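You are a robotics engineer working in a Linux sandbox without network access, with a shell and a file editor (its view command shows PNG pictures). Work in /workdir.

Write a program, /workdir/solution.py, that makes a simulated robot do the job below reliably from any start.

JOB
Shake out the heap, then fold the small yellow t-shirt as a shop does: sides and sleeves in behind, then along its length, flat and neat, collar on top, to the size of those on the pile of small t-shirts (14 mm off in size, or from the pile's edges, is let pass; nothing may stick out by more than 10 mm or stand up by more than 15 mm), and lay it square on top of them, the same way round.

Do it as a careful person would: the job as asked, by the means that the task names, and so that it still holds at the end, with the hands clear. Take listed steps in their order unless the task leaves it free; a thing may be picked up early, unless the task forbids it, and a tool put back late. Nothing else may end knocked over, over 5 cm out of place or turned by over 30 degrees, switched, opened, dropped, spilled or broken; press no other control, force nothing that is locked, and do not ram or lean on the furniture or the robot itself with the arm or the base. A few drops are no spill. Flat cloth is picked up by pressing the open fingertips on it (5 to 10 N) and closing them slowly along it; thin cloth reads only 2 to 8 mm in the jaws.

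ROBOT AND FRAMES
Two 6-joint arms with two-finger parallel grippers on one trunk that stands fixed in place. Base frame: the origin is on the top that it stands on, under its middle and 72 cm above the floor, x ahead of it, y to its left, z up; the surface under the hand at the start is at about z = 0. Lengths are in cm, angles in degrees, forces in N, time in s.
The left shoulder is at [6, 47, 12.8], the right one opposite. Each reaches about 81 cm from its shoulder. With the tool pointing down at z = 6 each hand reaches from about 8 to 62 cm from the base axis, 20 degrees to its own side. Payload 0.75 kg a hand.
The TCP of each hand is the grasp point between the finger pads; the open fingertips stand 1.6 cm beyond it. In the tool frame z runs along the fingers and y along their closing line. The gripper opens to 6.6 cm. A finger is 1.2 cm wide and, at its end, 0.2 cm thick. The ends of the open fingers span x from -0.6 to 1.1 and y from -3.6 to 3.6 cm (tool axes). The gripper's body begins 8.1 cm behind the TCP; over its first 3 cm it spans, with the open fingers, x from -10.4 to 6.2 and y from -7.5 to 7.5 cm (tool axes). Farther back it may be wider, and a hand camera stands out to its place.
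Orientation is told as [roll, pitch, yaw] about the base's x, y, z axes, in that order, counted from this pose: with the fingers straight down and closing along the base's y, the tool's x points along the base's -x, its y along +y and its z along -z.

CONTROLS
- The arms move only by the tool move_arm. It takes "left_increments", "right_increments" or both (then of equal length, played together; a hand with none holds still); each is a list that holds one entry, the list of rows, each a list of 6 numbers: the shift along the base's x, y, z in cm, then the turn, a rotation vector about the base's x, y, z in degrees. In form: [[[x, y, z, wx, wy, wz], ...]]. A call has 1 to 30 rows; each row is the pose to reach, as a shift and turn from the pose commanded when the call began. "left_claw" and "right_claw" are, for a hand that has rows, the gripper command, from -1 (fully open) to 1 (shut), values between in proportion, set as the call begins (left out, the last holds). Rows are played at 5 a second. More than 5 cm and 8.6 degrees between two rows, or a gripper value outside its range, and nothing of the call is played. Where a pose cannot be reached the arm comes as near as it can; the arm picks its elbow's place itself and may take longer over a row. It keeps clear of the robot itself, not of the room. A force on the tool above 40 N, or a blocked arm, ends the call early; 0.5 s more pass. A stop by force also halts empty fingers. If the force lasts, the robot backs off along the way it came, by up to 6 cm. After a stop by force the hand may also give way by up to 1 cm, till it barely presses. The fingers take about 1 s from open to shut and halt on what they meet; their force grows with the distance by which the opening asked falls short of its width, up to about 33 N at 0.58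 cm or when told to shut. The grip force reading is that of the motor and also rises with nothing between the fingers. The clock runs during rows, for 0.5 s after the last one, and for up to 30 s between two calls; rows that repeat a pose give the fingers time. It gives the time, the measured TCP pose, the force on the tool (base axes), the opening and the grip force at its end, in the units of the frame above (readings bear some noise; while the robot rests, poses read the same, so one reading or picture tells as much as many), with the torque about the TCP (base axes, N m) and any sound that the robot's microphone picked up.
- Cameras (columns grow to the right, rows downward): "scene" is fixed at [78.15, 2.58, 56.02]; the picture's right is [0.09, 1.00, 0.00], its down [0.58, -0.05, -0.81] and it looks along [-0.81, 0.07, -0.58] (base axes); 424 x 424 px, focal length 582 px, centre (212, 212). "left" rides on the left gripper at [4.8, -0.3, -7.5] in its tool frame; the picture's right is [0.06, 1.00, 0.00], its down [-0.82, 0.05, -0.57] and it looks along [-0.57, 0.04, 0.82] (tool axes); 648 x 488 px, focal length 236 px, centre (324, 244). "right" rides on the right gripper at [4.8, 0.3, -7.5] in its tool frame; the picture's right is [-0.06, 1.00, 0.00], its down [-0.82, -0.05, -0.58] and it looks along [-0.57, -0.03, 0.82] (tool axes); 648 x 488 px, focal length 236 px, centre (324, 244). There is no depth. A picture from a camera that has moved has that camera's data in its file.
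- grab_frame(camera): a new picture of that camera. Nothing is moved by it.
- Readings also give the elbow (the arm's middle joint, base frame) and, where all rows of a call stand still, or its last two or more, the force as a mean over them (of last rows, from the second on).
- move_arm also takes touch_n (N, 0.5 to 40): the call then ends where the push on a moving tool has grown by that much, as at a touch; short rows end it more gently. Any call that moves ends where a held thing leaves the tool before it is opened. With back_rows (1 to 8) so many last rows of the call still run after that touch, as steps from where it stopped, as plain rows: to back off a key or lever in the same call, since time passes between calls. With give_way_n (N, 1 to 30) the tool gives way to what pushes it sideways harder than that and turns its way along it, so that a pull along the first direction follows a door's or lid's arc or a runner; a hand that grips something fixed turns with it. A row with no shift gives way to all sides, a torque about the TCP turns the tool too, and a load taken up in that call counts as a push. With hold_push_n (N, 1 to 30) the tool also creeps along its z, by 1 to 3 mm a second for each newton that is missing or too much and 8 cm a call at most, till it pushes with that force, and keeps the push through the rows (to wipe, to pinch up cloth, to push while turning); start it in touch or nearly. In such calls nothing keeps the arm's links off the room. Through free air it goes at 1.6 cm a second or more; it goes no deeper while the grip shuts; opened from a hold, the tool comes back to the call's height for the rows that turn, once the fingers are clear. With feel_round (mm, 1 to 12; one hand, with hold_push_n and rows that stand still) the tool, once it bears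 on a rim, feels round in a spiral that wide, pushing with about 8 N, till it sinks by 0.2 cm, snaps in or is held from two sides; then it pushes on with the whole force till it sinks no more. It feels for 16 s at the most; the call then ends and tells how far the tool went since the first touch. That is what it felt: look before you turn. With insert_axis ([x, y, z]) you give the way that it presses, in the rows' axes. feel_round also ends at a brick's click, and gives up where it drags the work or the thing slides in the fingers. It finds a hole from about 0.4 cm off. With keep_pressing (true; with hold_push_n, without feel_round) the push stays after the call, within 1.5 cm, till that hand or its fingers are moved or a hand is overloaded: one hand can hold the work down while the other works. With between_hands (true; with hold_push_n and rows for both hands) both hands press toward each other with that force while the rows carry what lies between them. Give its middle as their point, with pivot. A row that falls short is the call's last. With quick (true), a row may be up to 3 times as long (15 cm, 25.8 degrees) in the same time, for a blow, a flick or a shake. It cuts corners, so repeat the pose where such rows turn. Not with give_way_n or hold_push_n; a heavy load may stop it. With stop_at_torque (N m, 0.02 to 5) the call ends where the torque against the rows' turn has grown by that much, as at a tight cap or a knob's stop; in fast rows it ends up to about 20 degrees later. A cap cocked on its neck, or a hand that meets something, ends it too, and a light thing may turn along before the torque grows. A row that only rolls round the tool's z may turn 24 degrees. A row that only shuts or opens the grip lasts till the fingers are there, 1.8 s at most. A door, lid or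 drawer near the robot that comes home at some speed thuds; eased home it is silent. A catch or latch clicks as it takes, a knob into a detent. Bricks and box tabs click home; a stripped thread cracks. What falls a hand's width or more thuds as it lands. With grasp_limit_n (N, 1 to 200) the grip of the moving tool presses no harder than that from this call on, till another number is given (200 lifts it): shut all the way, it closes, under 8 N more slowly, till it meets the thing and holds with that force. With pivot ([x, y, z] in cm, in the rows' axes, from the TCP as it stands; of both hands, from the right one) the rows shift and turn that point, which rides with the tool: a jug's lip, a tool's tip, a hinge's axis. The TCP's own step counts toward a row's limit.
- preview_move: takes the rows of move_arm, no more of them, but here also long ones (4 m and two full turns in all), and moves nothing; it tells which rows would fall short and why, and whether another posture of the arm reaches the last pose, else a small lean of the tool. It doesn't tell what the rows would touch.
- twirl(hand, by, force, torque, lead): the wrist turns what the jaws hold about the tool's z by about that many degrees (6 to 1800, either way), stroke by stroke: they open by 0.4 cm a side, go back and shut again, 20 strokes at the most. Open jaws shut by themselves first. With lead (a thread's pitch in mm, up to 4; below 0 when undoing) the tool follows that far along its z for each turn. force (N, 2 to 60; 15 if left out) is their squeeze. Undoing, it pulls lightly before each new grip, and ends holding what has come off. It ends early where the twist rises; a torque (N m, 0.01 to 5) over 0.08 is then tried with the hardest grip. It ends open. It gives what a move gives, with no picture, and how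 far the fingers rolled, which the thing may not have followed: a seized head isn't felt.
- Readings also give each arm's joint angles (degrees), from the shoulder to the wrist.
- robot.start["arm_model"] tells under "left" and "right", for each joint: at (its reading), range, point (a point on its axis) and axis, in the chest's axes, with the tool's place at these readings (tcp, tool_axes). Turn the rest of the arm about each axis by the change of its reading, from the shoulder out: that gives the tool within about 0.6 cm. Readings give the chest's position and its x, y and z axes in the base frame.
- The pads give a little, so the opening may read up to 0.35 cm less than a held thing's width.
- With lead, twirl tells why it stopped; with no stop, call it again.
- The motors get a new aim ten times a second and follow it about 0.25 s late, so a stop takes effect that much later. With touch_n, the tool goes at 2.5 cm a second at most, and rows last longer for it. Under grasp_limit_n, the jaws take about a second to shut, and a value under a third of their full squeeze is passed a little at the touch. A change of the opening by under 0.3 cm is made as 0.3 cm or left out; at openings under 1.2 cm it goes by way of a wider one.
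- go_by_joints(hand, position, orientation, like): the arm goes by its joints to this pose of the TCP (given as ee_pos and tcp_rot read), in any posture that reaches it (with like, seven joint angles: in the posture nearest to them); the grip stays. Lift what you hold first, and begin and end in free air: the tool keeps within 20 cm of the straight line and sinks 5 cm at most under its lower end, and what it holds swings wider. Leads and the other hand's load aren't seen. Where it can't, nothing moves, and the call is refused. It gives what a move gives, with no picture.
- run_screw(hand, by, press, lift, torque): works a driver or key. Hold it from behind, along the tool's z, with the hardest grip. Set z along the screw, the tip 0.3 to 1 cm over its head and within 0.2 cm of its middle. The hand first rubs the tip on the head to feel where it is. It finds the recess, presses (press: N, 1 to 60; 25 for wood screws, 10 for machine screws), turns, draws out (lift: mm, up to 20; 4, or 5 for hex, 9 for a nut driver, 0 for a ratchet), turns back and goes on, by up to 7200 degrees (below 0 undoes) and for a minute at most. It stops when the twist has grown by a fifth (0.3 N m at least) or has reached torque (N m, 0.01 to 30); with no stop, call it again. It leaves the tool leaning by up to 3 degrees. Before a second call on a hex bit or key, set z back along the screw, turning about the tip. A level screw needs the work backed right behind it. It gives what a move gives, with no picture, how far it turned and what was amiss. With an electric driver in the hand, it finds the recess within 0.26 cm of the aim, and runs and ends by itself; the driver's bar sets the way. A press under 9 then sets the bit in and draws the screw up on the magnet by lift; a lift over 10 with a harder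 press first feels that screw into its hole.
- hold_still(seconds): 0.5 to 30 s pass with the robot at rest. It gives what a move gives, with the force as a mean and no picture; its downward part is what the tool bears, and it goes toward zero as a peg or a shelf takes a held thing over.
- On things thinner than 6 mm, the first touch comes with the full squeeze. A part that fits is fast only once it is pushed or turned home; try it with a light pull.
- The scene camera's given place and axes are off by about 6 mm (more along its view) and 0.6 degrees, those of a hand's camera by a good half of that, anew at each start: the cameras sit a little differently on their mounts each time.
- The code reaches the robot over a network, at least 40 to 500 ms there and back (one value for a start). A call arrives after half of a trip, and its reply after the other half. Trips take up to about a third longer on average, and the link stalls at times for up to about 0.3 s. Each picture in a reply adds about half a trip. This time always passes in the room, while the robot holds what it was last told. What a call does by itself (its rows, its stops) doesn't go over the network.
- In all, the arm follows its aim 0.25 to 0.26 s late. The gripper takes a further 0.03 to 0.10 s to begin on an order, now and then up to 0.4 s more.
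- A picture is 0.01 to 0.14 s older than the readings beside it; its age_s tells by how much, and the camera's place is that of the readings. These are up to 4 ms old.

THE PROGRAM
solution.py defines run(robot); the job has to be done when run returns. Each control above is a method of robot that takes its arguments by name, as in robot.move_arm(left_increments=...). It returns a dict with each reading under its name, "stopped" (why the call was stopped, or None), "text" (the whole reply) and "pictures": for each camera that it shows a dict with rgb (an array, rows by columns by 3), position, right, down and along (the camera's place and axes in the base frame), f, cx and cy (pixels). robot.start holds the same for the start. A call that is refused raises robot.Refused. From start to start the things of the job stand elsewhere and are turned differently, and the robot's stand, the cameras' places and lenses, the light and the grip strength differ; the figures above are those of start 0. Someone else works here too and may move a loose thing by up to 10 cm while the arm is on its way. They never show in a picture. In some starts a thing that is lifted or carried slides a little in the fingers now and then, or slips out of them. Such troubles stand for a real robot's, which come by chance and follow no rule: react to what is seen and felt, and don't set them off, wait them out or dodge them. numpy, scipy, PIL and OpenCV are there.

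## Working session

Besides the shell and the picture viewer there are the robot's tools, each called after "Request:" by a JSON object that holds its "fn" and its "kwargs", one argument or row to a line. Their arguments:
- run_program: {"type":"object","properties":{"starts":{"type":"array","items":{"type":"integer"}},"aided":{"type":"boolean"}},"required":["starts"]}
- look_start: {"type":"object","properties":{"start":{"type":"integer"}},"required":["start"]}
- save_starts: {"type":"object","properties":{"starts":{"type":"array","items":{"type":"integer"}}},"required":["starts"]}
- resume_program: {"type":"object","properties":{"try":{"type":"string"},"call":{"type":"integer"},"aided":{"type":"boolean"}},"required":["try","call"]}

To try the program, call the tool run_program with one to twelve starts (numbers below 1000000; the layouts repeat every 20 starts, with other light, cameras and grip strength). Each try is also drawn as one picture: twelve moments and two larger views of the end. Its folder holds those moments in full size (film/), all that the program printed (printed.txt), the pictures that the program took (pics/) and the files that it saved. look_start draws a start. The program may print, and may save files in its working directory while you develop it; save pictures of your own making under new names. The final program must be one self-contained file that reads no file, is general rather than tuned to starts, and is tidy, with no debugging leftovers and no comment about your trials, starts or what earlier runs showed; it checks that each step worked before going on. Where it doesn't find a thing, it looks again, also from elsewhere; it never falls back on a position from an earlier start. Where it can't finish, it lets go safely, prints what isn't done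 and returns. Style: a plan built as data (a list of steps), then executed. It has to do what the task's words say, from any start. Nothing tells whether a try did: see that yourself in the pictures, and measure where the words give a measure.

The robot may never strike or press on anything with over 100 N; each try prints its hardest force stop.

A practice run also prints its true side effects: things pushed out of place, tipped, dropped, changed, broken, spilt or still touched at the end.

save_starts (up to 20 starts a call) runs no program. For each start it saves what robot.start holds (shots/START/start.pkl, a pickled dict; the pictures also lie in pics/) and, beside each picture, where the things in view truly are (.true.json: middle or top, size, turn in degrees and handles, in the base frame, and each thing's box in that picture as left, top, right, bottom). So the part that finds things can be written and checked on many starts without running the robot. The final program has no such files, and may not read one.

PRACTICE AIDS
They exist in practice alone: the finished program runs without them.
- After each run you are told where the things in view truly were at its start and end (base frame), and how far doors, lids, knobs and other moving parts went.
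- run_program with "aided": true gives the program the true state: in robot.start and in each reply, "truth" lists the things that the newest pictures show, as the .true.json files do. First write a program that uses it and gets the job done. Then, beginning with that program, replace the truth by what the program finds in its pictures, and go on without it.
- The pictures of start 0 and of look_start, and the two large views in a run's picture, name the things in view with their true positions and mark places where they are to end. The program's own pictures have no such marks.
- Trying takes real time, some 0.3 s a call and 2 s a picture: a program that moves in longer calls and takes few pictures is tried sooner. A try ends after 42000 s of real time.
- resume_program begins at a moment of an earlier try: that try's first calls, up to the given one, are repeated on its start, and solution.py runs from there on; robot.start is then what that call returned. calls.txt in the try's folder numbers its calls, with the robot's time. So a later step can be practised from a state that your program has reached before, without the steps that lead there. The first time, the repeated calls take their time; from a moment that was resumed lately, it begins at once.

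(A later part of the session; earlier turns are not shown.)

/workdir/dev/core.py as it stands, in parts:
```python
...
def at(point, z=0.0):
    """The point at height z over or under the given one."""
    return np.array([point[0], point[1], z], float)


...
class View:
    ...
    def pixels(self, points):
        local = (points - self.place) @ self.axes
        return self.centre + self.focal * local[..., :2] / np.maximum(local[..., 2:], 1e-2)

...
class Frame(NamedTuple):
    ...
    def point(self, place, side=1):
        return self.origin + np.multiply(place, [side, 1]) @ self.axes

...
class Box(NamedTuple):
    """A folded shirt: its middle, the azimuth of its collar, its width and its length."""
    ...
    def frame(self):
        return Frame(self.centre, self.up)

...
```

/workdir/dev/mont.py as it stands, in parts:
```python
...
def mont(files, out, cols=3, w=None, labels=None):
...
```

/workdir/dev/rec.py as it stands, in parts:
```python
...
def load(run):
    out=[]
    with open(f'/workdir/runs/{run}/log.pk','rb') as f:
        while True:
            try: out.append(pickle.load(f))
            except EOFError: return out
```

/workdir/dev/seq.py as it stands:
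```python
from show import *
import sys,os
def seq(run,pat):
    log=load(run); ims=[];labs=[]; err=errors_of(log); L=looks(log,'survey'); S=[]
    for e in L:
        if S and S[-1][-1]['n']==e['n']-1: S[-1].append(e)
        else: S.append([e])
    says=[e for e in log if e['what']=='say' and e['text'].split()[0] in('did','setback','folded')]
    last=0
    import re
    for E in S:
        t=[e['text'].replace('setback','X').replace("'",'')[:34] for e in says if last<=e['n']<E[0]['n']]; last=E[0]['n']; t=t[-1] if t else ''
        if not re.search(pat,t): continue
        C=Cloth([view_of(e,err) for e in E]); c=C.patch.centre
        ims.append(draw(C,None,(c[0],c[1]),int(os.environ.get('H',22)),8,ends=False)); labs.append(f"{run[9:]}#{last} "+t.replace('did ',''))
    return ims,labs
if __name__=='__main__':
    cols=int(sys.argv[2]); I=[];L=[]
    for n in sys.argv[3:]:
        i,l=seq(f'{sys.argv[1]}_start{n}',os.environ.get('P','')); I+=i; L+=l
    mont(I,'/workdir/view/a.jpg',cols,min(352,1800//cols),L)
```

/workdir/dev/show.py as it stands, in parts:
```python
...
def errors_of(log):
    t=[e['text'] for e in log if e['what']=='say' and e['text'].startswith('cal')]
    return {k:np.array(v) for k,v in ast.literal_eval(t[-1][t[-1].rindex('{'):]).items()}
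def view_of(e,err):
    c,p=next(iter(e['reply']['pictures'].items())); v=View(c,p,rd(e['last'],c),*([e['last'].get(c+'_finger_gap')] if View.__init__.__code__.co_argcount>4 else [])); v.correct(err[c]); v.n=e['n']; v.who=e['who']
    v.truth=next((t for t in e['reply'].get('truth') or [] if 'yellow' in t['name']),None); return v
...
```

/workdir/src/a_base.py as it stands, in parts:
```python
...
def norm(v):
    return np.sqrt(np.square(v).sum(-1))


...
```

Request:
{"fn": "run_program", "kwargs": {
  "starts": [22,25,8,29,30,11,37,18,20,21,24,13],
  "aided": true
}}

```text
start 22: the program ran to its end; ended at 186 s after 131 calls; force stops 0; side effects: none; picture: runs/011_start22/film.png
truly, at the start (base frame, cm): small yellow t-shirt middle [35.2, 7.4, 2.1], its own corners (two of the hem, then the upper outer ends) [[25.3, 8.2, 0.2], [29.2, 4.8, 2.2], [33.6, -4.8, 0.3], [41.0, 15.5, 0.1]], the middle of its top edge [37.5, -1.5, 0.8], 26% lying open; folded white t-shirt middle [33.8, -41.1, 3.0], turned -75.0 degrees; folded pink t-shirt middle [34.1, -41.3, 1.0], turned -77.0 degrees; top towel arm middle [71.7, 31.3, 35.0], turned to 12.0 degrees (shut 0.0, open 122.0); glass cloth middle [74.2, 21.5, 16.1], its own corners [[80.5, 31.3, 5.9], [66.7, 13.7, 5.7], [67.9, 12.6, 6.0], [82.0, 29.5, 6.0]], 13% lying open; lowest towel arm middle [76.5, 24.4, 26.0], turned to 42.0 degrees (shut 0.0, open 122.0)
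truly, at the end (base frame, cm): small yellow t-shirt middle [33.2, -40.2, 4.9], its own corners (two of the hem, then the upper outer ends) [[35.5, -30.3, 2.4], [40.1, -47.0, 4.2], [42.5, -46.2, 4.1], [36.9, -36.1, 4.6]], the middle of its top edge [41.3, -36.5, 4.4], 36% lying open; folded pink t-shirt middle [34.6, -40.3, 1.0], turned -73.0 degrees
truly, parts that move: top towel arm turns from 0 (shut) to 122 (open) degrees: 12 at the start, 12 to 12 on the way, 12 at the end; lowest towel arm turns from 0 (shut) to 122 (open) degrees: 42 at the start, 42 to 42 on the way, 42 at the end

start 25: the program ran to its end; ended at 72 s after 48 calls; force stops 3, the hardest at 40 N; side effects: none; picture: runs/011_start25/film.png
truly, at the start (base frame, cm): small yellow t-shirt middle [35.2, 7.4, 2.1], its own corners (two of the hem, then the upper outer ends) [[25.3, 8.2, 0.2], [29.2, 4.8, 2.2], [33.6, -4.8, 0.3], [41.0, 15.5, 0.1]], the middle of its top edge [37.4, -1.5, 0.8], 26% lying open; folded white t-shirt middle [28.9, -29.0, 3.0], turned -58.0 degrees; folded pink t-shirt middle [29.3, -29.1, 1.0], turned -59.0 degrees; glass cloth middle [74.2, 21.5, 16.1], its own corners [[80.5, 31.3, 5.9], [66.7, 13.7, 5.7], [67.9, 12.6, 6.0], [82.0, 29.5, 6.0]], 13% lying open; lowest towel arm middle [76.5, 24.4, 26.0], turned to 42.0 degrees (shut 0.0, open 122.0)
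truly, at the end (base frame, cm): small yellow t-shirt middle [26.0, -11.0, 2.6], its own corners (two of the hem, then the upper outer ends) [[17.9, -9.3, 0.2], [25.6, -14.3, 1.8], [18.2, -8.8, 0.2], [26.5, -14.7, 0.1]], the middle of its top edge [22.7, -13.4, 2.0], 22% lying open; folded white t-shirt middle [28.8, -30.0, 3.0], turned -62.0 degrees; folded pink t-shirt middle [29.1, -29.3, 1.0], turned -58.0 degrees
truly, parts that move: lowest towel arm turns from 0 (shut) to 122 (open) degrees: 42 at the start, 42 to 42 on the way, 42 at the end; top towel arm turns from 0 (shut) to 122 (open) degrees: 12 at the start, 12 to 12 on the way, 12 at the end

start 8: the program ran to its end; ended at 176 s after 140 calls; force stops 0; side effects: none; picture: runs/011_start8/film.png
truly, at the start (base frame, cm): small yellow t-shirt middle [35.2, 7.3, 2.1], its own corners (two of the hem, then the upper outer ends) [[26.0, 3.6, 0.2], [31.0, 2.3, 2.2], [39.2, -4.4, 0.3], [36.8, 17.1, 0.1]], the middle of its top edge [41.2, 0.3, 0.8], 27% lying open; top towel arm middle [71.7, 31.3, 35.0], turned to 12.0 degrees (shut 0.0, open 122.0); glass cloth middle [74.2, 21.5, 16.1], its own corners [[80.5, 31.3, 5.9], [66.7, 13.7, 5.7], [67.9, 12.6, 6.0], [82.0, 29.5, 6.0]], 13% lying open; folded white t-shirt middle [30.1, -40.9, 3.0], turned -78.0 degrees; lowest towel arm middle [76.5, 24.4, 26.0], turned to 42.0 degrees (shut 0.0, open 122.0); folded pink t-shirt middle [30.5, -41.1, 1.0], turned -79.0 degrees
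truly, at the end (base frame, cm): small yellow t-shirt middle [29.4, -40.7, 4.7], its own corners (two of the hem, then the upper outer ends) [[29.3, -32.2, 0.2], [35.6, -47.8, 3.1], [38.9, -47.2, 2.1], [33.1, -34.2, 4.1]], the middle of its top edge [39.2, -37.1, 4.2], 39% lying open; folded pink t-shirt middle [31.2, -40.5, 1.0], turned -76.0 degrees
truly, parts that move: top towel arm turns from 0 (shut) to 122 (open) degrees: 12 at the start, 12 to 12 on the way, 12 at the end; lowest towel arm turns from 0 (shut) to 122 (open) degrees: 42 at the start, 42 to 42 on the way, 42 at the end; second towel arm turns from 0 (shut) to 122 (open) degrees: 77 at the start, 77 to 77 on the way, 77 at the end

start 29: the program ran to its end; ended at 195 s after 129 calls; force stops 0; side effects: none; picture: runs/011_start29/film.png
truly, at the start (base frame, cm): small yellow t-shirt middle [35.2, 7.3, 2.1], its own corners (two of the hem, then the upper outer ends) [[25.3, 6.5, 0.2], [29.7, 3.8, 2.2], [35.7, -4.9, 0.3], [39.5, 16.3, 0.1]], the middle of its top edge [38.9, -1.0, 0.8], 27% lying open; folded white t-shirt middle [31.1, -24.8, 3.0], turned -127.0 degrees; folded pink t-shirt middle [31.2, -25.2, 1.0], turned -128.0 degrees; top towel arm middle [71.7, 31.3, 35.0], turned to 12.0 degrees (shut 0.0, open 122.0); glass cloth middle [74.2, 21.5, 16.1], its own corners [[80.5, 31.3, 5.9], [66.7, 13.7, 5.7], [67.9, 12.6, 6.0], [82.0, 29.5, 6.0]], 13% lying open; lowest towel arm middle [76.5, 24.4, 26.0], turned to 42.0 degrees (shut 0.0, open 122.0)
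truly, at the end (base frame, cm): small yellow t-shirt middle [32.3, -24.5, 4.8], its own corners (two of the hem, then the upper outer ends) [[37.9, -21.2, 3.5], [30.4, -36.2, 3.2], [33.6, -33.6, 4.1], [40.6, -23.8, 4.1]], the middle of its top edge [40.5, -26.8, 5.1], 35% lying open; folded white t-shirt middle [30.8, -26.4, 3.0], turned -121.0 degrees; folded pink t-shirt middle [30.5, -25.7, 1.0], turned -120.0 degrees
truly, parts that move: top towel arm turns from 0 (shut) to 122 (open) degrees: 12 at the start, 12 to 12 on the way, 12 at the end; lowest towel arm turns from 0 (shut) to 122 (open) degrees: 42 at the start, 42 to 42 on the way, 42 at the end

start 30: the program ran to its end; ended at 170 s after 131 calls; force stops 0; side effects: none; picture: runs/011_start30/film.png
truly, at the start (base frame, cm): small yellow t-shirt middle [35.4, 7.5, 2.1], its own corners (two of the hem, then the upper outer ends) [[29.2, 15.3, 0.2], [29.4, 10.1, 2.2], [25.4, 0.4, 0.3], [45.2, 8.9, 0.1]], the middle of its top edge [30.5, -0.2, 0.8], 27% lying open; folded white t-shirt middle [36.2, -32.7, 3.0], turned -53.0 degrees; folded pink t-shirt middle [36.6, -32.8, 1.0], turned -55.0 degrees; top towel arm middle [71.7, 31.3, 35.0], turned to 12.0 degrees (shut 0.0, open 122.0)
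truly, at the end (base frame, cm): small yellow t-shirt middle [35.5, -32.8, 4.9], its own corners (two of the hem, then the upper outer ends) [[34.9, -23.3, 3.8], [40.7, -37.7, 4.8], [46.1, -36.0, 3.2], [36.0, -22.0, 3.9]], the middle of its top edge [43.6, -26.1, 4.2], 38% lying open; folded white t-shirt middle [35.7, -32.8, 3.0], turned -59.0 degrees; folded pink t-shirt middle [35.8, -31.9, 1.0], turned -60.0 degrees; top towel arm middle [71.7, 31.3, 35.0], turned to 12.0 degrees (shut 0.0, open 122.0)
truly, parts that move: top towel arm turns from 0 (shut) to 122 (open) degrees: 12 at the start, 12 to 12 on the way, 12 at the end; lowest towel arm turns from 0 (shut) to 122 (open) degrees: 42 at the start, 42 to 42 on the way, 42 at the end

start 11: the program ran to its end; ended at 204 s after 138 calls; force stops 0; side effects: none; picture: runs/011_start11/film.png
truly, at the start (base frame, cm): small yellow t-shirt middle [35.3, 7.4, 2.1], its own corners (two of the hem, then the upper outer ends) [[25.7, 10.1, 0.2], [28.9, 6.0, 2.2], [31.3, -4.2, 0.3], [42.5, 14.3, 0.1]], the middle of its top edge [35.8, -1.7, 0.8], 27% lying open; folded white t-shirt middle [36.9, -30.6, 3.0], turned -96.0 degrees; folded pink t-shirt middle [37.1, -30.9, 1.0], turned -97.0 degrees; glass cloth middle [74.2, 21.5, 16.1], its own corners [[80.5, 31.3, 5.9], [66.7, 13.7, 5.7], [67.9, 12.6, 6.0], [82.0, 29.5, 6.0]], 13% lying open; lowest towel arm middle [76.5, 24.4, 26.0], turned to 42.0 degrees (shut 0.0, open 122.0)
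truly, at the end (base frame, cm): small yellow t-shirt middle [37.2, -31.1, 3.8], its own corners (two of the hem, then the upper outer ends) [[40.3, -24.3, 4.2], [40.6, -38.9, 1.6], [41.6, -40.6, 0.7], [37.6, -18.3, 0.1]], the middle of its top edge [46.8, -31.5, 4.1], 41% lying open
truly, parts that move: lowest towel arm turns from 0 (shut) to 122 (open) degrees: 42 at the start, 42 to 42 on the way, 42 at the end; top towel arm turns from 0 (shut) to 122 (open) degrees: 12 at the start, 12 to 12 on the way, 12 at the end

start 37: the program ran to its end; ended at 203 s after 153 calls; force stops 0; side effects: none; picture: runs/011_start37/film.png
truly, at the start (base frame, cm): small yellow t-shirt middle [35.3, 7.5, 2.1], its own corners (two of the hem, then the upper outer ends) [[27.9, 14.2, 0.2], [29.0, 9.1, 2.2], [26.7, -1.2, 0.3], [44.8, 10.5, 0.1]], the middle of its top edge [31.8, -0.9, 0.8], 27% lying open; folded white t-shirt middle [35.3, -25.9, 3.0], turned -122.0 degrees; folded pink t-shirt middle [35.4, -26.3, 1.0], turned -123.0 degrees; glass cloth middle [74.2, 21.5, 16.1], its own corners [[80.5, 31.3, 5.9], [66.7, 13.7, 5.7], [67.9, 12.6, 6.0], [82.0, 29.5, 6.0]], 13% lying open; top towel arm middle [71.7, 31.3, 35.0], turned to 12.0 degrees (shut 0.0, open 122.0); lowest towel arm middle [76.5, 24.4, 26.0], turned to 42.0 degrees (shut 0.0, open 122.0)
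truly, at the end (base frame, cm): small yellow t-shirt middle [33.8, -26.2, 4.5], its own corners (two of the hem, then the upper outer ends) [[41.0, -21.0, 3.8], [33.7, -36.3, 4.2], [36.4, -38.8, 2.7], [37.1, -15.8, 0.1]], the middle of its top edge [42.9, -31.4, 4.2], 40% lying open; folded white t-shirt middle [35.2, -28.0, 3.0], turned -118.0 degrees; folded pink t-shirt middle [35.4, -27.7, 1.0], turned -118.0 degrees; top towel arm middle [71.7, 31.3, 35.0], turned to 12.0 degrees (shut 0.0, open 122.0)
truly, parts that move: top towel arm turns from 0 (shut) to 122 (open) degrees: 12 at the start, 12 to 12 on the way, 12 at the end; lowest towel arm turns from 0 (shut) to 122 (open) degrees: 42 at the start, 42 to 42 on the way, 42 at the end

start 18: the program ran to its end; ended at 205 s after 129 calls; force stops 0; side effects: none; picture: runs/011_start18/film.png
truly, at the start (base frame, cm): small yellow t-shirt middle [35.2, 7.4, 2.1], its own corners (two of the hem, then the upper outer ends) [[25.3, 7.5, 0.2], [29.4, 4.3, 2.2], [34.5, -4.9, 0.3], [40.4, 15.9, 0.1]], the middle of its top edge [38.1, -1.3, 0.8], 27% lying open; folded white t-shirt middle [34.7, -31.8, 3.0], turned -89.0 degrees; folded pink t-shirt middle [35.1, -32.0, 1.0], turned -90.0 degrees; top towel arm middle [71.7, 31.3, 35.0], turned to 12.0 degrees (shut 0.0, open 122.0); glass cloth middle [74.2, 21.5, 16.1], its own corners [[80.5, 31.3, 5.9], [66.7, 13.7, 5.7], [67.9, 12.6, 6.0], [82.0, 29.5, 6.0]], 13% lying open
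truly, at the end (base frame, cm): small yellow t-shirt middle [33.2, -30.0, 5.4], its own corners (two of the hem, then the upper outer ends) [[41.2, -24.8, 4.2], [36.2, -38.9, 4.7], [34.6, -35.7, 4.5], [39.8, -23.5, 4.1]], the middle of its top edge [42.2, -30.7, 4.2], 34% lying open; folded pink t-shirt middle [34.6, -30.8, 1.0], turned -95.0 degrees
truly, parts that move: top towel arm turns from 0 (shut) to 122 (open) degrees: 12 at the start, 12 to 12 on the way, 12 at the end; lowest towel arm turns from 0 (shut) to 122 (open) degrees: 42 at the start, 42 to 42 on the way, 42 at the end

start 20: the program ran to its end; ended at 116 s after 76 calls; force stops 0; side effects: none; picture: runs/011_start20/film.png
truly, at the start (base frame, cm): small yellow t-shirt middle [35.6, 7.1, 2.1], its own corners (two of the hem, then the upper outer ends) [[42.1, -0.5, 0.2], [41.7, 4.7, 2.2], [45.3, 14.6, 0.3], [25.8, 5.3, 0.1]], the middle of its top edge [40.3, 14.9, 0.8], 26% lying open; folded white t-shirt middle [29.0, -26.8, 3.0], turned -112.0 degrees; folded pink t-shirt middle [29.2, -27.2, 1.0], turned -113.0 degrees; glass cloth middle [74.2, 21.5, 16.1], its own corners [[80.5, 31.3, 5.9], [66.7, 13.7, 5.7], [67.9, 12.6, 6.0], [82.0, 29.5, 6.0]], 13% lying open; lowest towel arm middle [76.5, 24.4, 26.0], turned to 42.0 degrees (shut 0.0, open 122.0)
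truly, at the end (base frame, cm): small yellow t-shirt middle [28.9, 6.4, 0.4], its own corners (two of the hem, then the upper outer ends) [[13.2, -9.3, 0.2], [9.5, 15.7, 1.1], [35.7, 21.3, 0.3], [36.9, -4.3, 0.1]], the middle of its top edge [44.5, 9.0, 0.2], 94% lying open; folded white t-shirt middle [29.0, -26.8, 3.0], turned -112.0 degrees; folded pink t-shirt middle [29.2, -27.2, 1.0], turned -113.0 degrees
truly, parts that move: lowest towel arm turns from 0 (shut) to 122 (open) degrees: 42 at the start, 42 to 42 on the way, 42 at the end; top towel arm turns from 0 (shut) to 122 (open) degrees: 12 at the start, 12 to 12 on the way, 12 at the end

start 21: the program ran to its end; ended at 196 s after 131 calls; force stops 0; side effects: none; picture: runs/011_start21/film.png
truly, at the start (base frame, cm): small yellow t-shirt middle [35.6, 7.6, 2.1], its own corners (two of the hem, then the upper outer ends) [[36.0, 17.5, 0.2], [32.7, 13.5, 2.2], [23.3, 8.7, 0.3], [43.9, 2.1, 0.1]], the middle of its top edge [26.8, 5.0, 0.8], 26% lying open; glass cloth middle [74.2, 21.5, 16.1], its own corners [[80.5, 31.3, 5.9], [66.7, 13.7, 5.7], [67.9, 12.6, 6.0], [82.0, 29.5, 6.0]], 13% lying open; folded white t-shirt middle [27.6, -42.1, 3.0], turned -107.0 degrees; folded pink t-shirt middle [27.8, -42.4, 1.0], turned -108.0 degrees
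truly, at the end (base frame, cm): small yellow t-shirt middle [27.5, -41.8, 4.9], its own corners (two of the hem, then the upper outer ends) [[34.2, -30.9, 0.2], [27.3, -49.1, 4.2], [31.4, -49.7, 4.5], [35.3, -39.7, 4.1]], the middle of its top edge [36.0, -45.0, 4.2], 36% lying open; folded white t-shirt middle [27.4, -42.4, 3.0], turned -111.0 degrees; top towel arm middle [71.7, 31.3, 35.0], turned to 12.0 degrees (shut 0.0, open 122.0)
truly, parts that move: top towel arm turns from 0 (shut) to 122 (open) degrees: 12 at the start, 12 to 12 on the way, 12 at the end; lowest towel arm turns from 0 (shut) to 122 (open) degrees: 42 at the start, 42 to 42 on the way, 42 at the end

start 24: the program ran to its end; ended at 142 s after 86 calls; force stops 0; side effects: none; picture: runs/011_start24/film.png
truly, at the start (base frame, cm): small yellow t-shirt middle [40.7, 2.1, 2.1], its own corners (two of the hem, then the upper outer ends) [[49.9, -1.6, 0.2], [47.2, 2.8, 2.2], [45.9, 13.3, 0.3], [32.8, -3.9, 0.1]], the middle of its top edge [41.2, 11.3, 0.8], 26% lying open
truly, at the end (base frame, cm): small yellow t-shirt middle [29.1, 6.5, 0.6], its own corners (two of the hem, then the upper outer ends) [[14.6, -9.8, 0.2], [9.8, 15.0, 0.5], [31.1, 21.1, 0.1], [37.3, -7.5, 0.1]], the middle of its top edge [44.4, 10.2, 0.2], 90% lying open
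truly, parts that move: top towel arm turns from 0 (shut) to 122 (open) degrees: 12 at the start, 12 to 12 on the way, 12 at the end; lowest towel arm turns from 0 (shut) to 122 (open) degrees: 42 at the start, 42 to 42 on the way, 42 at the end

start 13: the program ran to its end; ended at 115 s after 76 calls; force stops 0; side effects: none; picture: runs/011_start13/film.png
truly, at the start (base frame, cm): small yellow t-shirt middle [35.5, 7.0, 2.1], its own corners (two of the hem, then the upper outer ends) [[38.2, -2.5, 0.2], [40.1, 2.3, 2.2], [47.5, 9.8, 0.3], [25.9, 9.6, 0.1]], the middle of its top edge [43.0, 12.2, 0.8], 27% lying open; top towel arm middle [71.7, 31.3, 35.0], turned to 12.0 degrees (shut 0.0, open 122.0); glass cloth middle [74.2, 21.5, 16.1], its own corners [[80.5, 31.3, 5.9], [66.7, 13.7, 5.7], [67.9, 12.6, 6.0], [82.0, 29.5, 6.0]], 13% lying open; folded white t-shirt middle [36.2, -42.6, 3.0], turned -97.0 degrees; folded pink t-shirt middle [36.5, -42.9, 1.0], turned -98.0 degrees
truly, at the end (base frame, cm): small yellow t-shirt middle [29.7, 6.6, 0.4], its own corners (two of the hem, then the upper outer ends) [[14.9, -9.8, 0.2], [9.8, 15.5, 0.6], [36.6, 21.0, 0.3], [38.2, -4.3, 0.1]], the middle of its top edge [45.2, 10.1, 0.2], 94% lying open
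truly, parts that move: top towel arm turns from 0 (shut) to 122 (open) degrees: 12 at the start, 12 to 12 on the way, 12 at the end; lowest towel arm turns from 0 (shut) to 122 (open) degrees: 42 at the start, 42 to 42 on the way, 42 at the end
```

```bash
cd /workdir/dev; for n in 22 8 29 30 11 37 18 21 25 20 24 13; do echo "== $n $(grep real= ../runs/011_start$n/trace.txt | tail -1 | sed 's/.*real/real/')"; grep '>>' ../runs/011_start$n/trace.txt | grep 'variant\|setback\|edges\|box\|state' | cut -c6-200; done; OMP_NUM_THREADS=1 P='hem|folded -?1' python3 seq.py 011 6 22 8 29 30 11 37 18 21
```

```text
== 22 real=6037
variant ridge 30 2.5 True ridge
state 0.26 False True 0.0 0.0 [20.1  2.4] [True, False, True, True] 182
state 0.69 True False 0.0 0.72 [18.4 19.7] [True, True, True, True] 3
state 0.94 True False 0.91 0.91 [16.8 15.1] [True, True, False, False] 9
edges [46.9  5.3  0. ] 10 [[15.9, 17.6, 13.2, 13.1, 12.9], [7.2, 7.1, 6.8, 7.2, 7.4]] 2.6
edges [46.3  7.2  0. ] 11 [[7.6, 7.6, 7.8, 8.2, 8.8], [8.0, 8.6, 8.0, 7.6, 7.3]] 2.5
box [ 26.7 -21.    0. ] 28 18.5 16.3 out 2.0 top 7.4 rel [0.3 1.3] 5
box [ 32.8 -40.8   0. ] 24 18.3 16.5 out 1.6 top 7.3 rel [0.4 1.3] 6
== 8 real=5169
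variant wide 10 1.0 True edge
state 0.26 False True 0.0 0.0 [20.   2.7] [True, False, True, True] 207
state 0.78 True False 0.0 0.77 [18.6 20.4] [True, True, True, True] 6
state 0.93 True False 0.83 0.88 [15.7 17.7] [True, True, False, False] 10
edges [46.2  5.8  0. ] 12 [[15.2, 17.2, 13.4, 13.3, 13.1], [6.3, 7.0, 7.1, 7.3, 7.7]] 3.0
edges [45.7  7.8  0. ] 15 [[7.6, 7.9, 8.0, 8.2, 8.5], [7.4, 7.6, 7.5, 7.5, 7.5]] 2.5
box [ 28.2 -17.6   0. ] 26 19.0 16.8 out 2.5 top 8.4 rel [-0.3  0.4] 4
box [ 30.7 -40.9   0. ] 22 19.2 17.3 out 2.5 top 8.4 rel [-0.2  0.5] 6
== 29 real=5942
variant diag 30 1.0 True ridge
state 0.26 False True 0.0 0.0 [19.9  2.3] [True, False, True, True] 190
state 0.71 True False 0.0 0.72 [18.8 20.3] [True, True, True, True] 4
state 0.93 True False 0.85 0.92 [15.8 16.6] [True, True, False, False] 10
edges [46.   6.5  0. ] 13 [[15.8, 17.2, 14.4, 14.1, 13.5], [6.8, 6.8, 6.9, 7.0, 7.1]] 2.5
edges [45.7  8.3  0. ] 15 [[7.4, 7.4, 7.5, 7.8, 8.0], [7.0, 7.2, 7.0, 7.2, 7.4]] 2.7
box [ 32.1 -14.6   0. ] 6 21.0 15.7 out 3.4 top 7.2 rel [0.7 0.7] -1
box [ 30.2 -26.7   0. ] -36 17.2 15.8 out 2.1 top 7.6 rel [-0.6  0.3] -5
== 30 real=5454
variant ridge 30 2.5 False edge
state 0.24 False False 0.09 0.0 [20.1  1.6] [True, False, True, True] 276
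state 0.71 True False 0.0 0.69 [19.3 19.9] [True, True, True, True] 4
state 0.93 True False 0.89 0.95 [15.4 15.8] [True, True, False, False] 11
edges [46.4  6.   0. ] 12 [[16.0, 16.5, 13.4, 13.2, 12.9], [6.8, 6.6, 7.2, 7.9, 8.0]] 3.1
edges [46.3  6.7  0. ] 12 [[9.1, 10.7, 8.8, 8.7, 9.1], [6.8, 6.9, 7.1, 7.3, 7.2]] 2.9
box [ 27.6 -19.    0. ] 32 18.3 17.8 out 2.6 top 7.5 rel [-0.3  0.7] 4
box [ 35.2 -33.5   0. ] 36 18.3 17.6 out 2.7 top 7.7 rel [-0.3  0.8] 5
== 11 real=5670
variant edge 10 2.5 False ridge
state 0.24 False False 0.0 0.0 [19.7  3.6] [True, False, True, True] 331
state 0.74 True False 0.0 0.75 [19.2 20. ] [True, True, True, True] 4
state 0.94 True False 0.8 0.92 [16.1 17.4] [True, True, False, True] 11
setback -1 the cloth is not in the fingers
edges [46.2  9.5  0. ] 12 [[14.9, 15.5, 12.9, 13.2, 13.1], [15.7, 16.9, 13.6, 13.3, 12.9]] 3.2
edges [46.6  4.5  0. ] 7 [[16.6, 19.0, 13.7, 13.1, 12.7], [6.4, 7.2, 7.4, 8.7, 9.7]] 2.8
edges [45.9  6.8  0. ] 8 [[7.2, 8.2, 7.1, 7.2, 8.3], [8.2, 9.6, 9.2, 10.5, 11.5]] 2.6
box [ 34.5 -17.5   0. ] 22 18.7 17.1 out 2.3 top 6.7 rel [-0.4  0.6] -2
box [ 37.1 -31.8   0. ] -2 16.4 16.8 out 1.6 top 6.6 rel [-1.1  0.4] -1
== 37 real=6051
variant wide 30 1.0 False edge
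state 0.23 False True 0.0 0.0 [-1.5 19.5] [True, True, True, True] 219
state 0.7 True False 0.0 0.86 [19.6 19.5] [True, True, True, True] 3
setback ['hem'] the cloth is not in the fingers
state 0.72 True False 0.0 0.89 [19.9 19.7] [True, True, True, True] 4
state 0.71 True False 0.0 0.89 [20.1 19.8] [True, True, True, True] 4
state 0.88 True False 0.82 0.56 [16.9 14.7] [True, True, True, True] 9
edges [45.9  7.5  0. ] 15 [[15.3, 17.5, 13.4, 13.2, 13.1], [7.0, 8.8, 7.0, 7.2, 7.2]] 3.1
edges [44.9  9.8  0. ] 18 [[7.4, 7.3, 7.5, 7.5, 8.0], [8.7, 11.2, 7.6, 7.4, 7.3]] 2.7
setback push no push
box [ 34.5 -16.9   0. ] 15 16.5 17.2 out 2.1 top 8.8 rel [-0.   1.4] 5
box [33.6 13.   0. ] -52 27.2 36.9 out 42.8 top 8.7 rel [35.5 20.7] -24
== 18 real=5760
variant diag 30 1.0 False ridge
state 0.26 False True 0.0 0.0 [20.1  2.4] [True, True, True, True] 185
state 0.8 True False 0.0 0.76 [18.2 19.5] [True, True, True, True] 4
state 0.95 True False 0.73 0.77 [16.1 20.7] [True, True, True, False] 11
edges [46.8  5.6  0. ] 12 [[16.3, 18.1, 14.7, 15.0, 14.7], [6.7, 6.9, 6.7, 6.7, 7.4]] 3.5
edges [46.2  7.6  0. ] 15 [[7.8, 10.2, 7.8, 7.7, 7.9], [8.2, 8.3, 7.9, 7.1, 7.0]] 2.8
box [ 30.8 -15.3   0. ] 12 23.5 15.5 out 5.6 top 8.7 rel [2.5 0.7] -9
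box [ 33.2 -30.1   0. ] -13 21.4 15.8 out 4.2 top 8.2 rel [1.3 0.8] -7
== 21 real=5824
variant edge 30 2.5 True ridge
state 0.25 False False 0.11 0.0 [19.7  1.9] [True, False, True, True] 233
state 0.78 True False 0.0 0.78 [18.3 20.9] [True, True, True, True] 5
state 0.94 True False 0.81 0.9 [15.6 17.4] [True, True, False, False] 11
edges [45.8  5.6  0. ] 11 [[16.1, 17.2, 13.9, 13.6, 12.9], [6.6, 6.8, 7.0, 7.7, 8.9]] 2.8
edges [44.1  7.6  0. ] 15 [[7.9, 7.9, 8.5, 9.2, 11.2], [7.2, 7.3, 7.2, 7.0, 6.6]] 2.8
box [ 27.5 -16.2   0. ] 24 18.7 16.4 out 2.0 top 7.7 rel [0.3 0.2] 2
box [ 27.3 -42.1   0. ] -18 18.0 16.3 out 1.7 top 7.6 rel [0.2 0.2] 3
== 25 real=2317
variant edge 30 2.5 True ridge
state 0.26 False True 0.0 0.0 [19.8  1.9] [True, False, True, True] 181
setback [(2, 3)] stopped in row 1 (left hand): the held thing left the tool; the commanded pose is now the measured one
state 0.2 False True 0.0 0.0 [ 0.2 19.5] [False, False, False, False] 257
setback ['any'] the cloth is not in the fingers
state 0.2 False True 0.0 0.0 [19.7 -2.2] [False, False, False, False] 189
setback ['any'] the cloth is not in the fingers
state 0.21 False True 0.0 0.0 [18.4 -2. ] [False, False, False, False] 327
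setback ['any'] the cloth is not in the fingers
== 20 real=4643
variant ridge 10 2.5 True ridge
state 0.25 False True 0.0 0.0 [20.1  2.5] [True, False, True, True] 316
state 0.68 True True 0.0 0.8 [19.9 18.3] [True, True, True, True] -3
state 0.96 True True 0.92 0.92 [18.7 17.2] [True, True, False, False] 14
state 0.95 True True 0.91 0.91 [17.3 17.6] [True, True, False, False] 12
state 0.96 True True 0.94 0.89 [17.5 17. ] [True, True, False, False] 12
== 24 real=4588
variant wide 30 1.0 True ridge
state 0.25 False True 0.0 0.0 [19.8  2.6] [True, False, True, True] 341
state 0.69 True True 0.0 0.81 [18.7 18.8] [True, True, True, True] -2
setback ['hem'] stopped in row 3 (left hand): the held thing left the tool; the commanded pose is now the measured one
state 0.54 False True 0.0 0.0 [20.1 19.8] [True, True, True, True] 346
state 0.72 True True 0.0 0.8 [20.2 19.9] [True, True, True, True] 1
setback ['hem'] stopped in row 4 (left hand): the held thing left the tool; the commanded pose is now the measured one
state 0.45 False True 0.0 0.0 [21.6 20.5] [True, True, True, True] 336
state 0.77 True True 0.0 0.86 [21.4 20.5] [True, True, True, True] 1
== 13 real=4598
variant diag 10 1.0 True edge
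state 0.25 False True 0.0 0.0 [20.1  2.4] [True, False, True, True] 290
state 0.67 True True 0.0 0.79 [20.2 19.3] [True, True, True, True] -3
state 0.93 True True 0.92 0.88 [17.6 16. ] [True, True, True, False] 13
state 0.95 True True 0.95 0.85 [17.6 16.6] [True, True, True, False] 7
state 0.94 True True 0.9 0.81 [16.7 17.8] [True, True, False, False] 15
```

View /workdir/view/a.jpg

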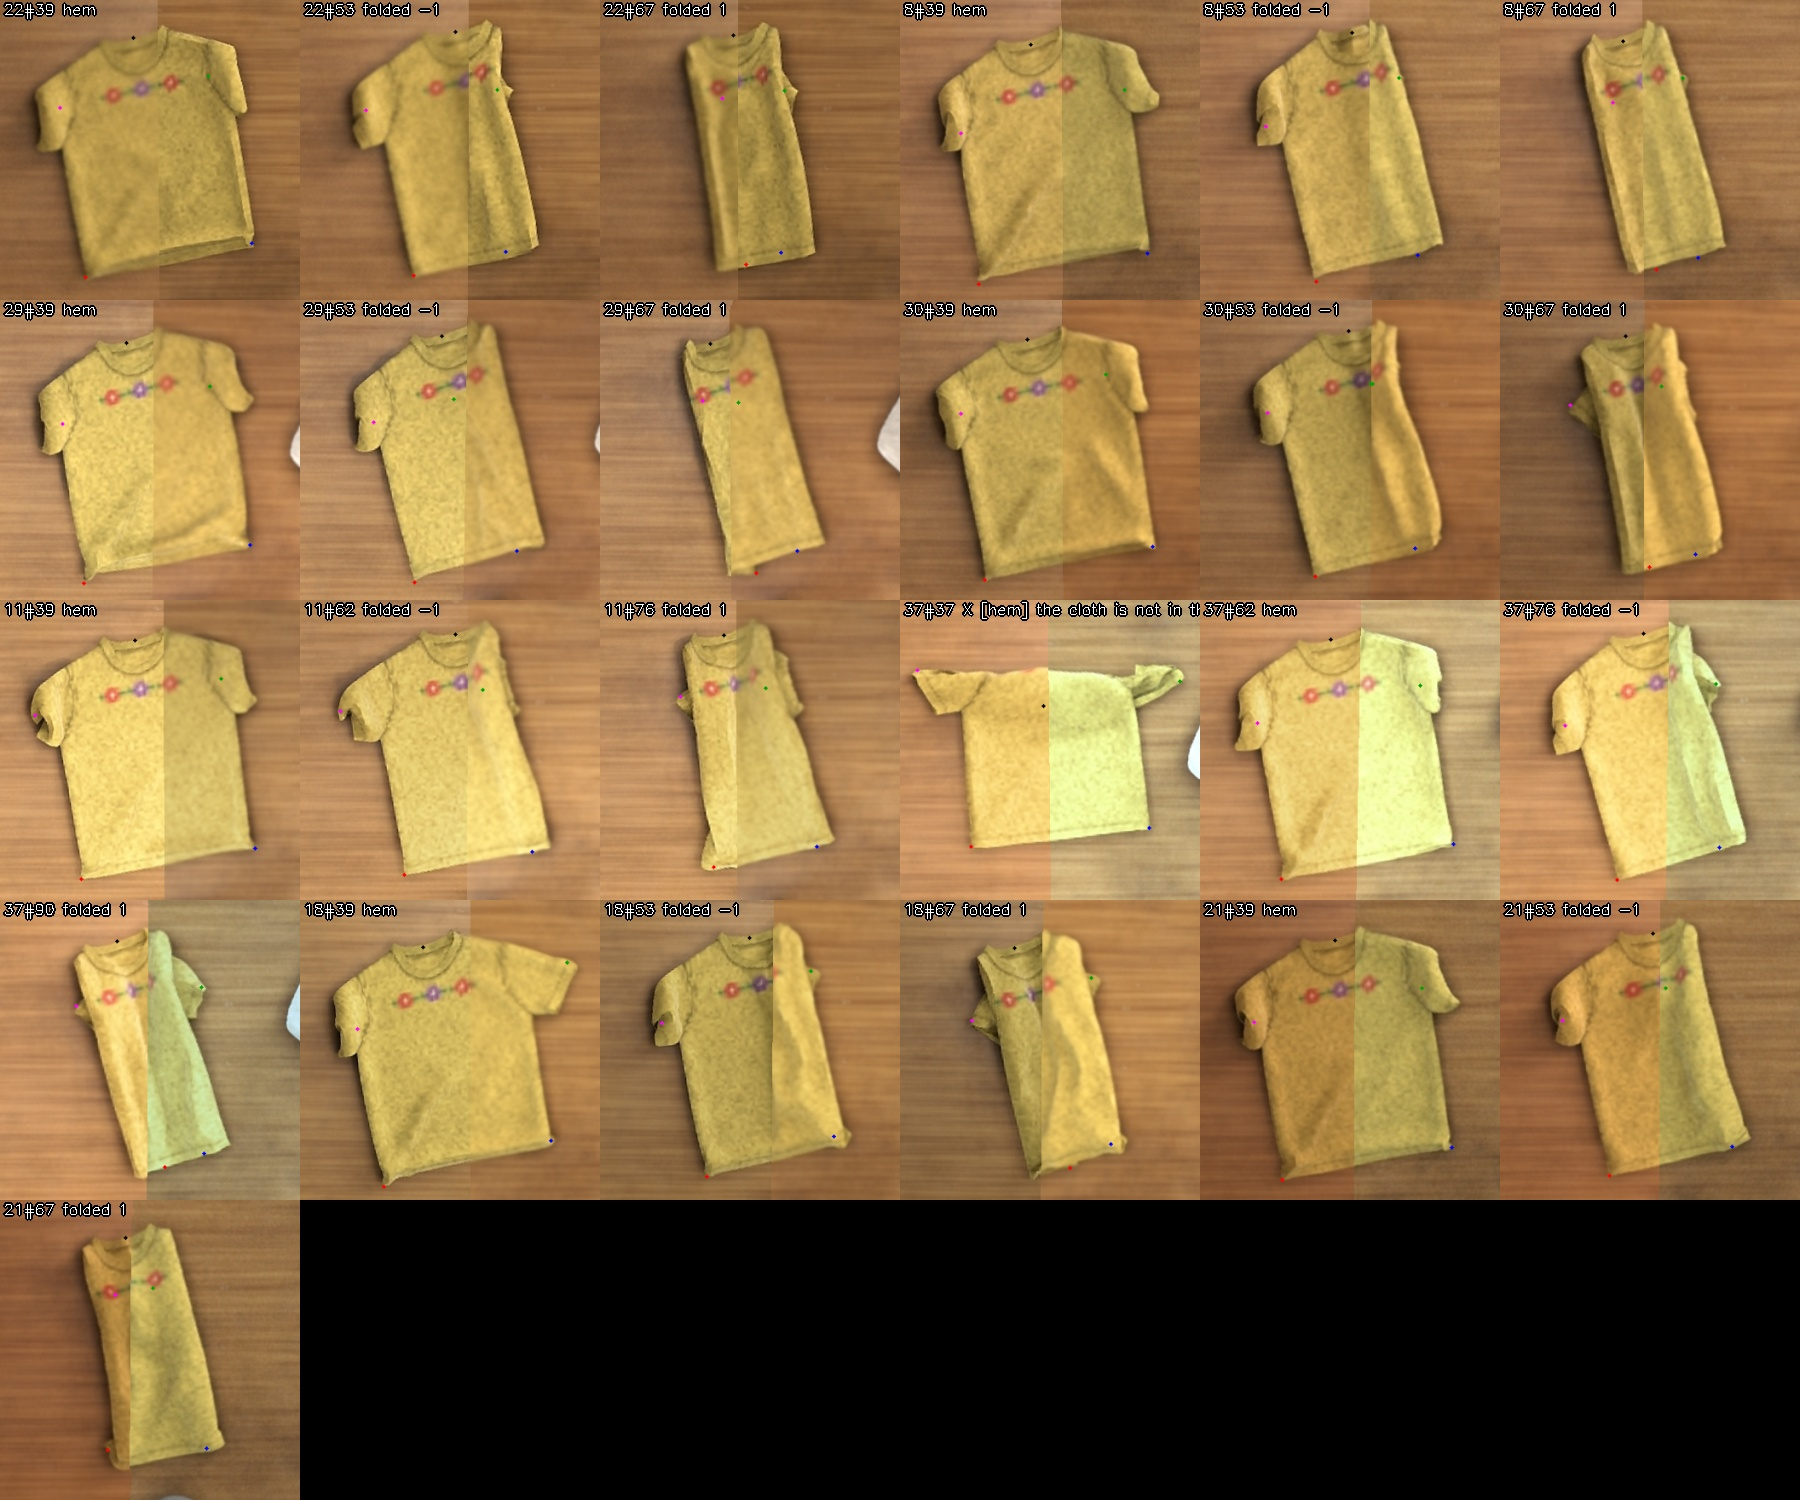

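```bash
cd /workdir/dev; cat > fin.py <<'E'
"""close views of the package on the pile, cropped round it, with the pile's true outline"""
from show import *
import sys,os
ims=[];labs=[]
for n in sys.argv[3:]:
    log=load(f'{sys.argv[1]}_start{n}'); err=errors_of(log); P=None; k=0
    for e in log:
        for t in (e.get('reply') or {}).get('truth') or []:
            if 'white' in t['name']: P=Box(at(t['centre'],4),t['yaw']+90,16.3,17.8)
        if e['what']=='grab_frame' and os.environ.get('W','measure') in e['who'] and k<int(sys.argv[2]):
            v=view_of(e,err); k+=1; im=np.ascontiguousarray(v.rgb[...,::-1]); c=v.pixels(P.centre); r=v.focal*15/norm(v.place-P.centre); S=440/(2*r)
            A=np.array([[S,0,220-S*c[0]],[0,S,220-S*c[1]]]); im=cv2.warpAffine(im,A,(440,440),flags=cv2.INTER_CUBIC)
            q=v.pixels(P.frame.point(np.array([(1,1),(1,-1),(-1,-1),(-1,1)])*(8.15,8.9)))*S+A[:,2]
            cv2.polylines(im,[np.int32(q)],True,(255,0,0),1); ims.append(im); labs.append(f'{n}#{v.n}')
    while k<int(sys.argv[2]): ims.append(np.zeros((440,440,3),np.uint8)); labs.append(''); k+=1
mont(ims,'/workdir/view/a.jpg',4,440,labs)
E
OMP_NUM_THREADS=1 python3 fin.py 011 4 22 8 29 21
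```

```text
(no output)
```

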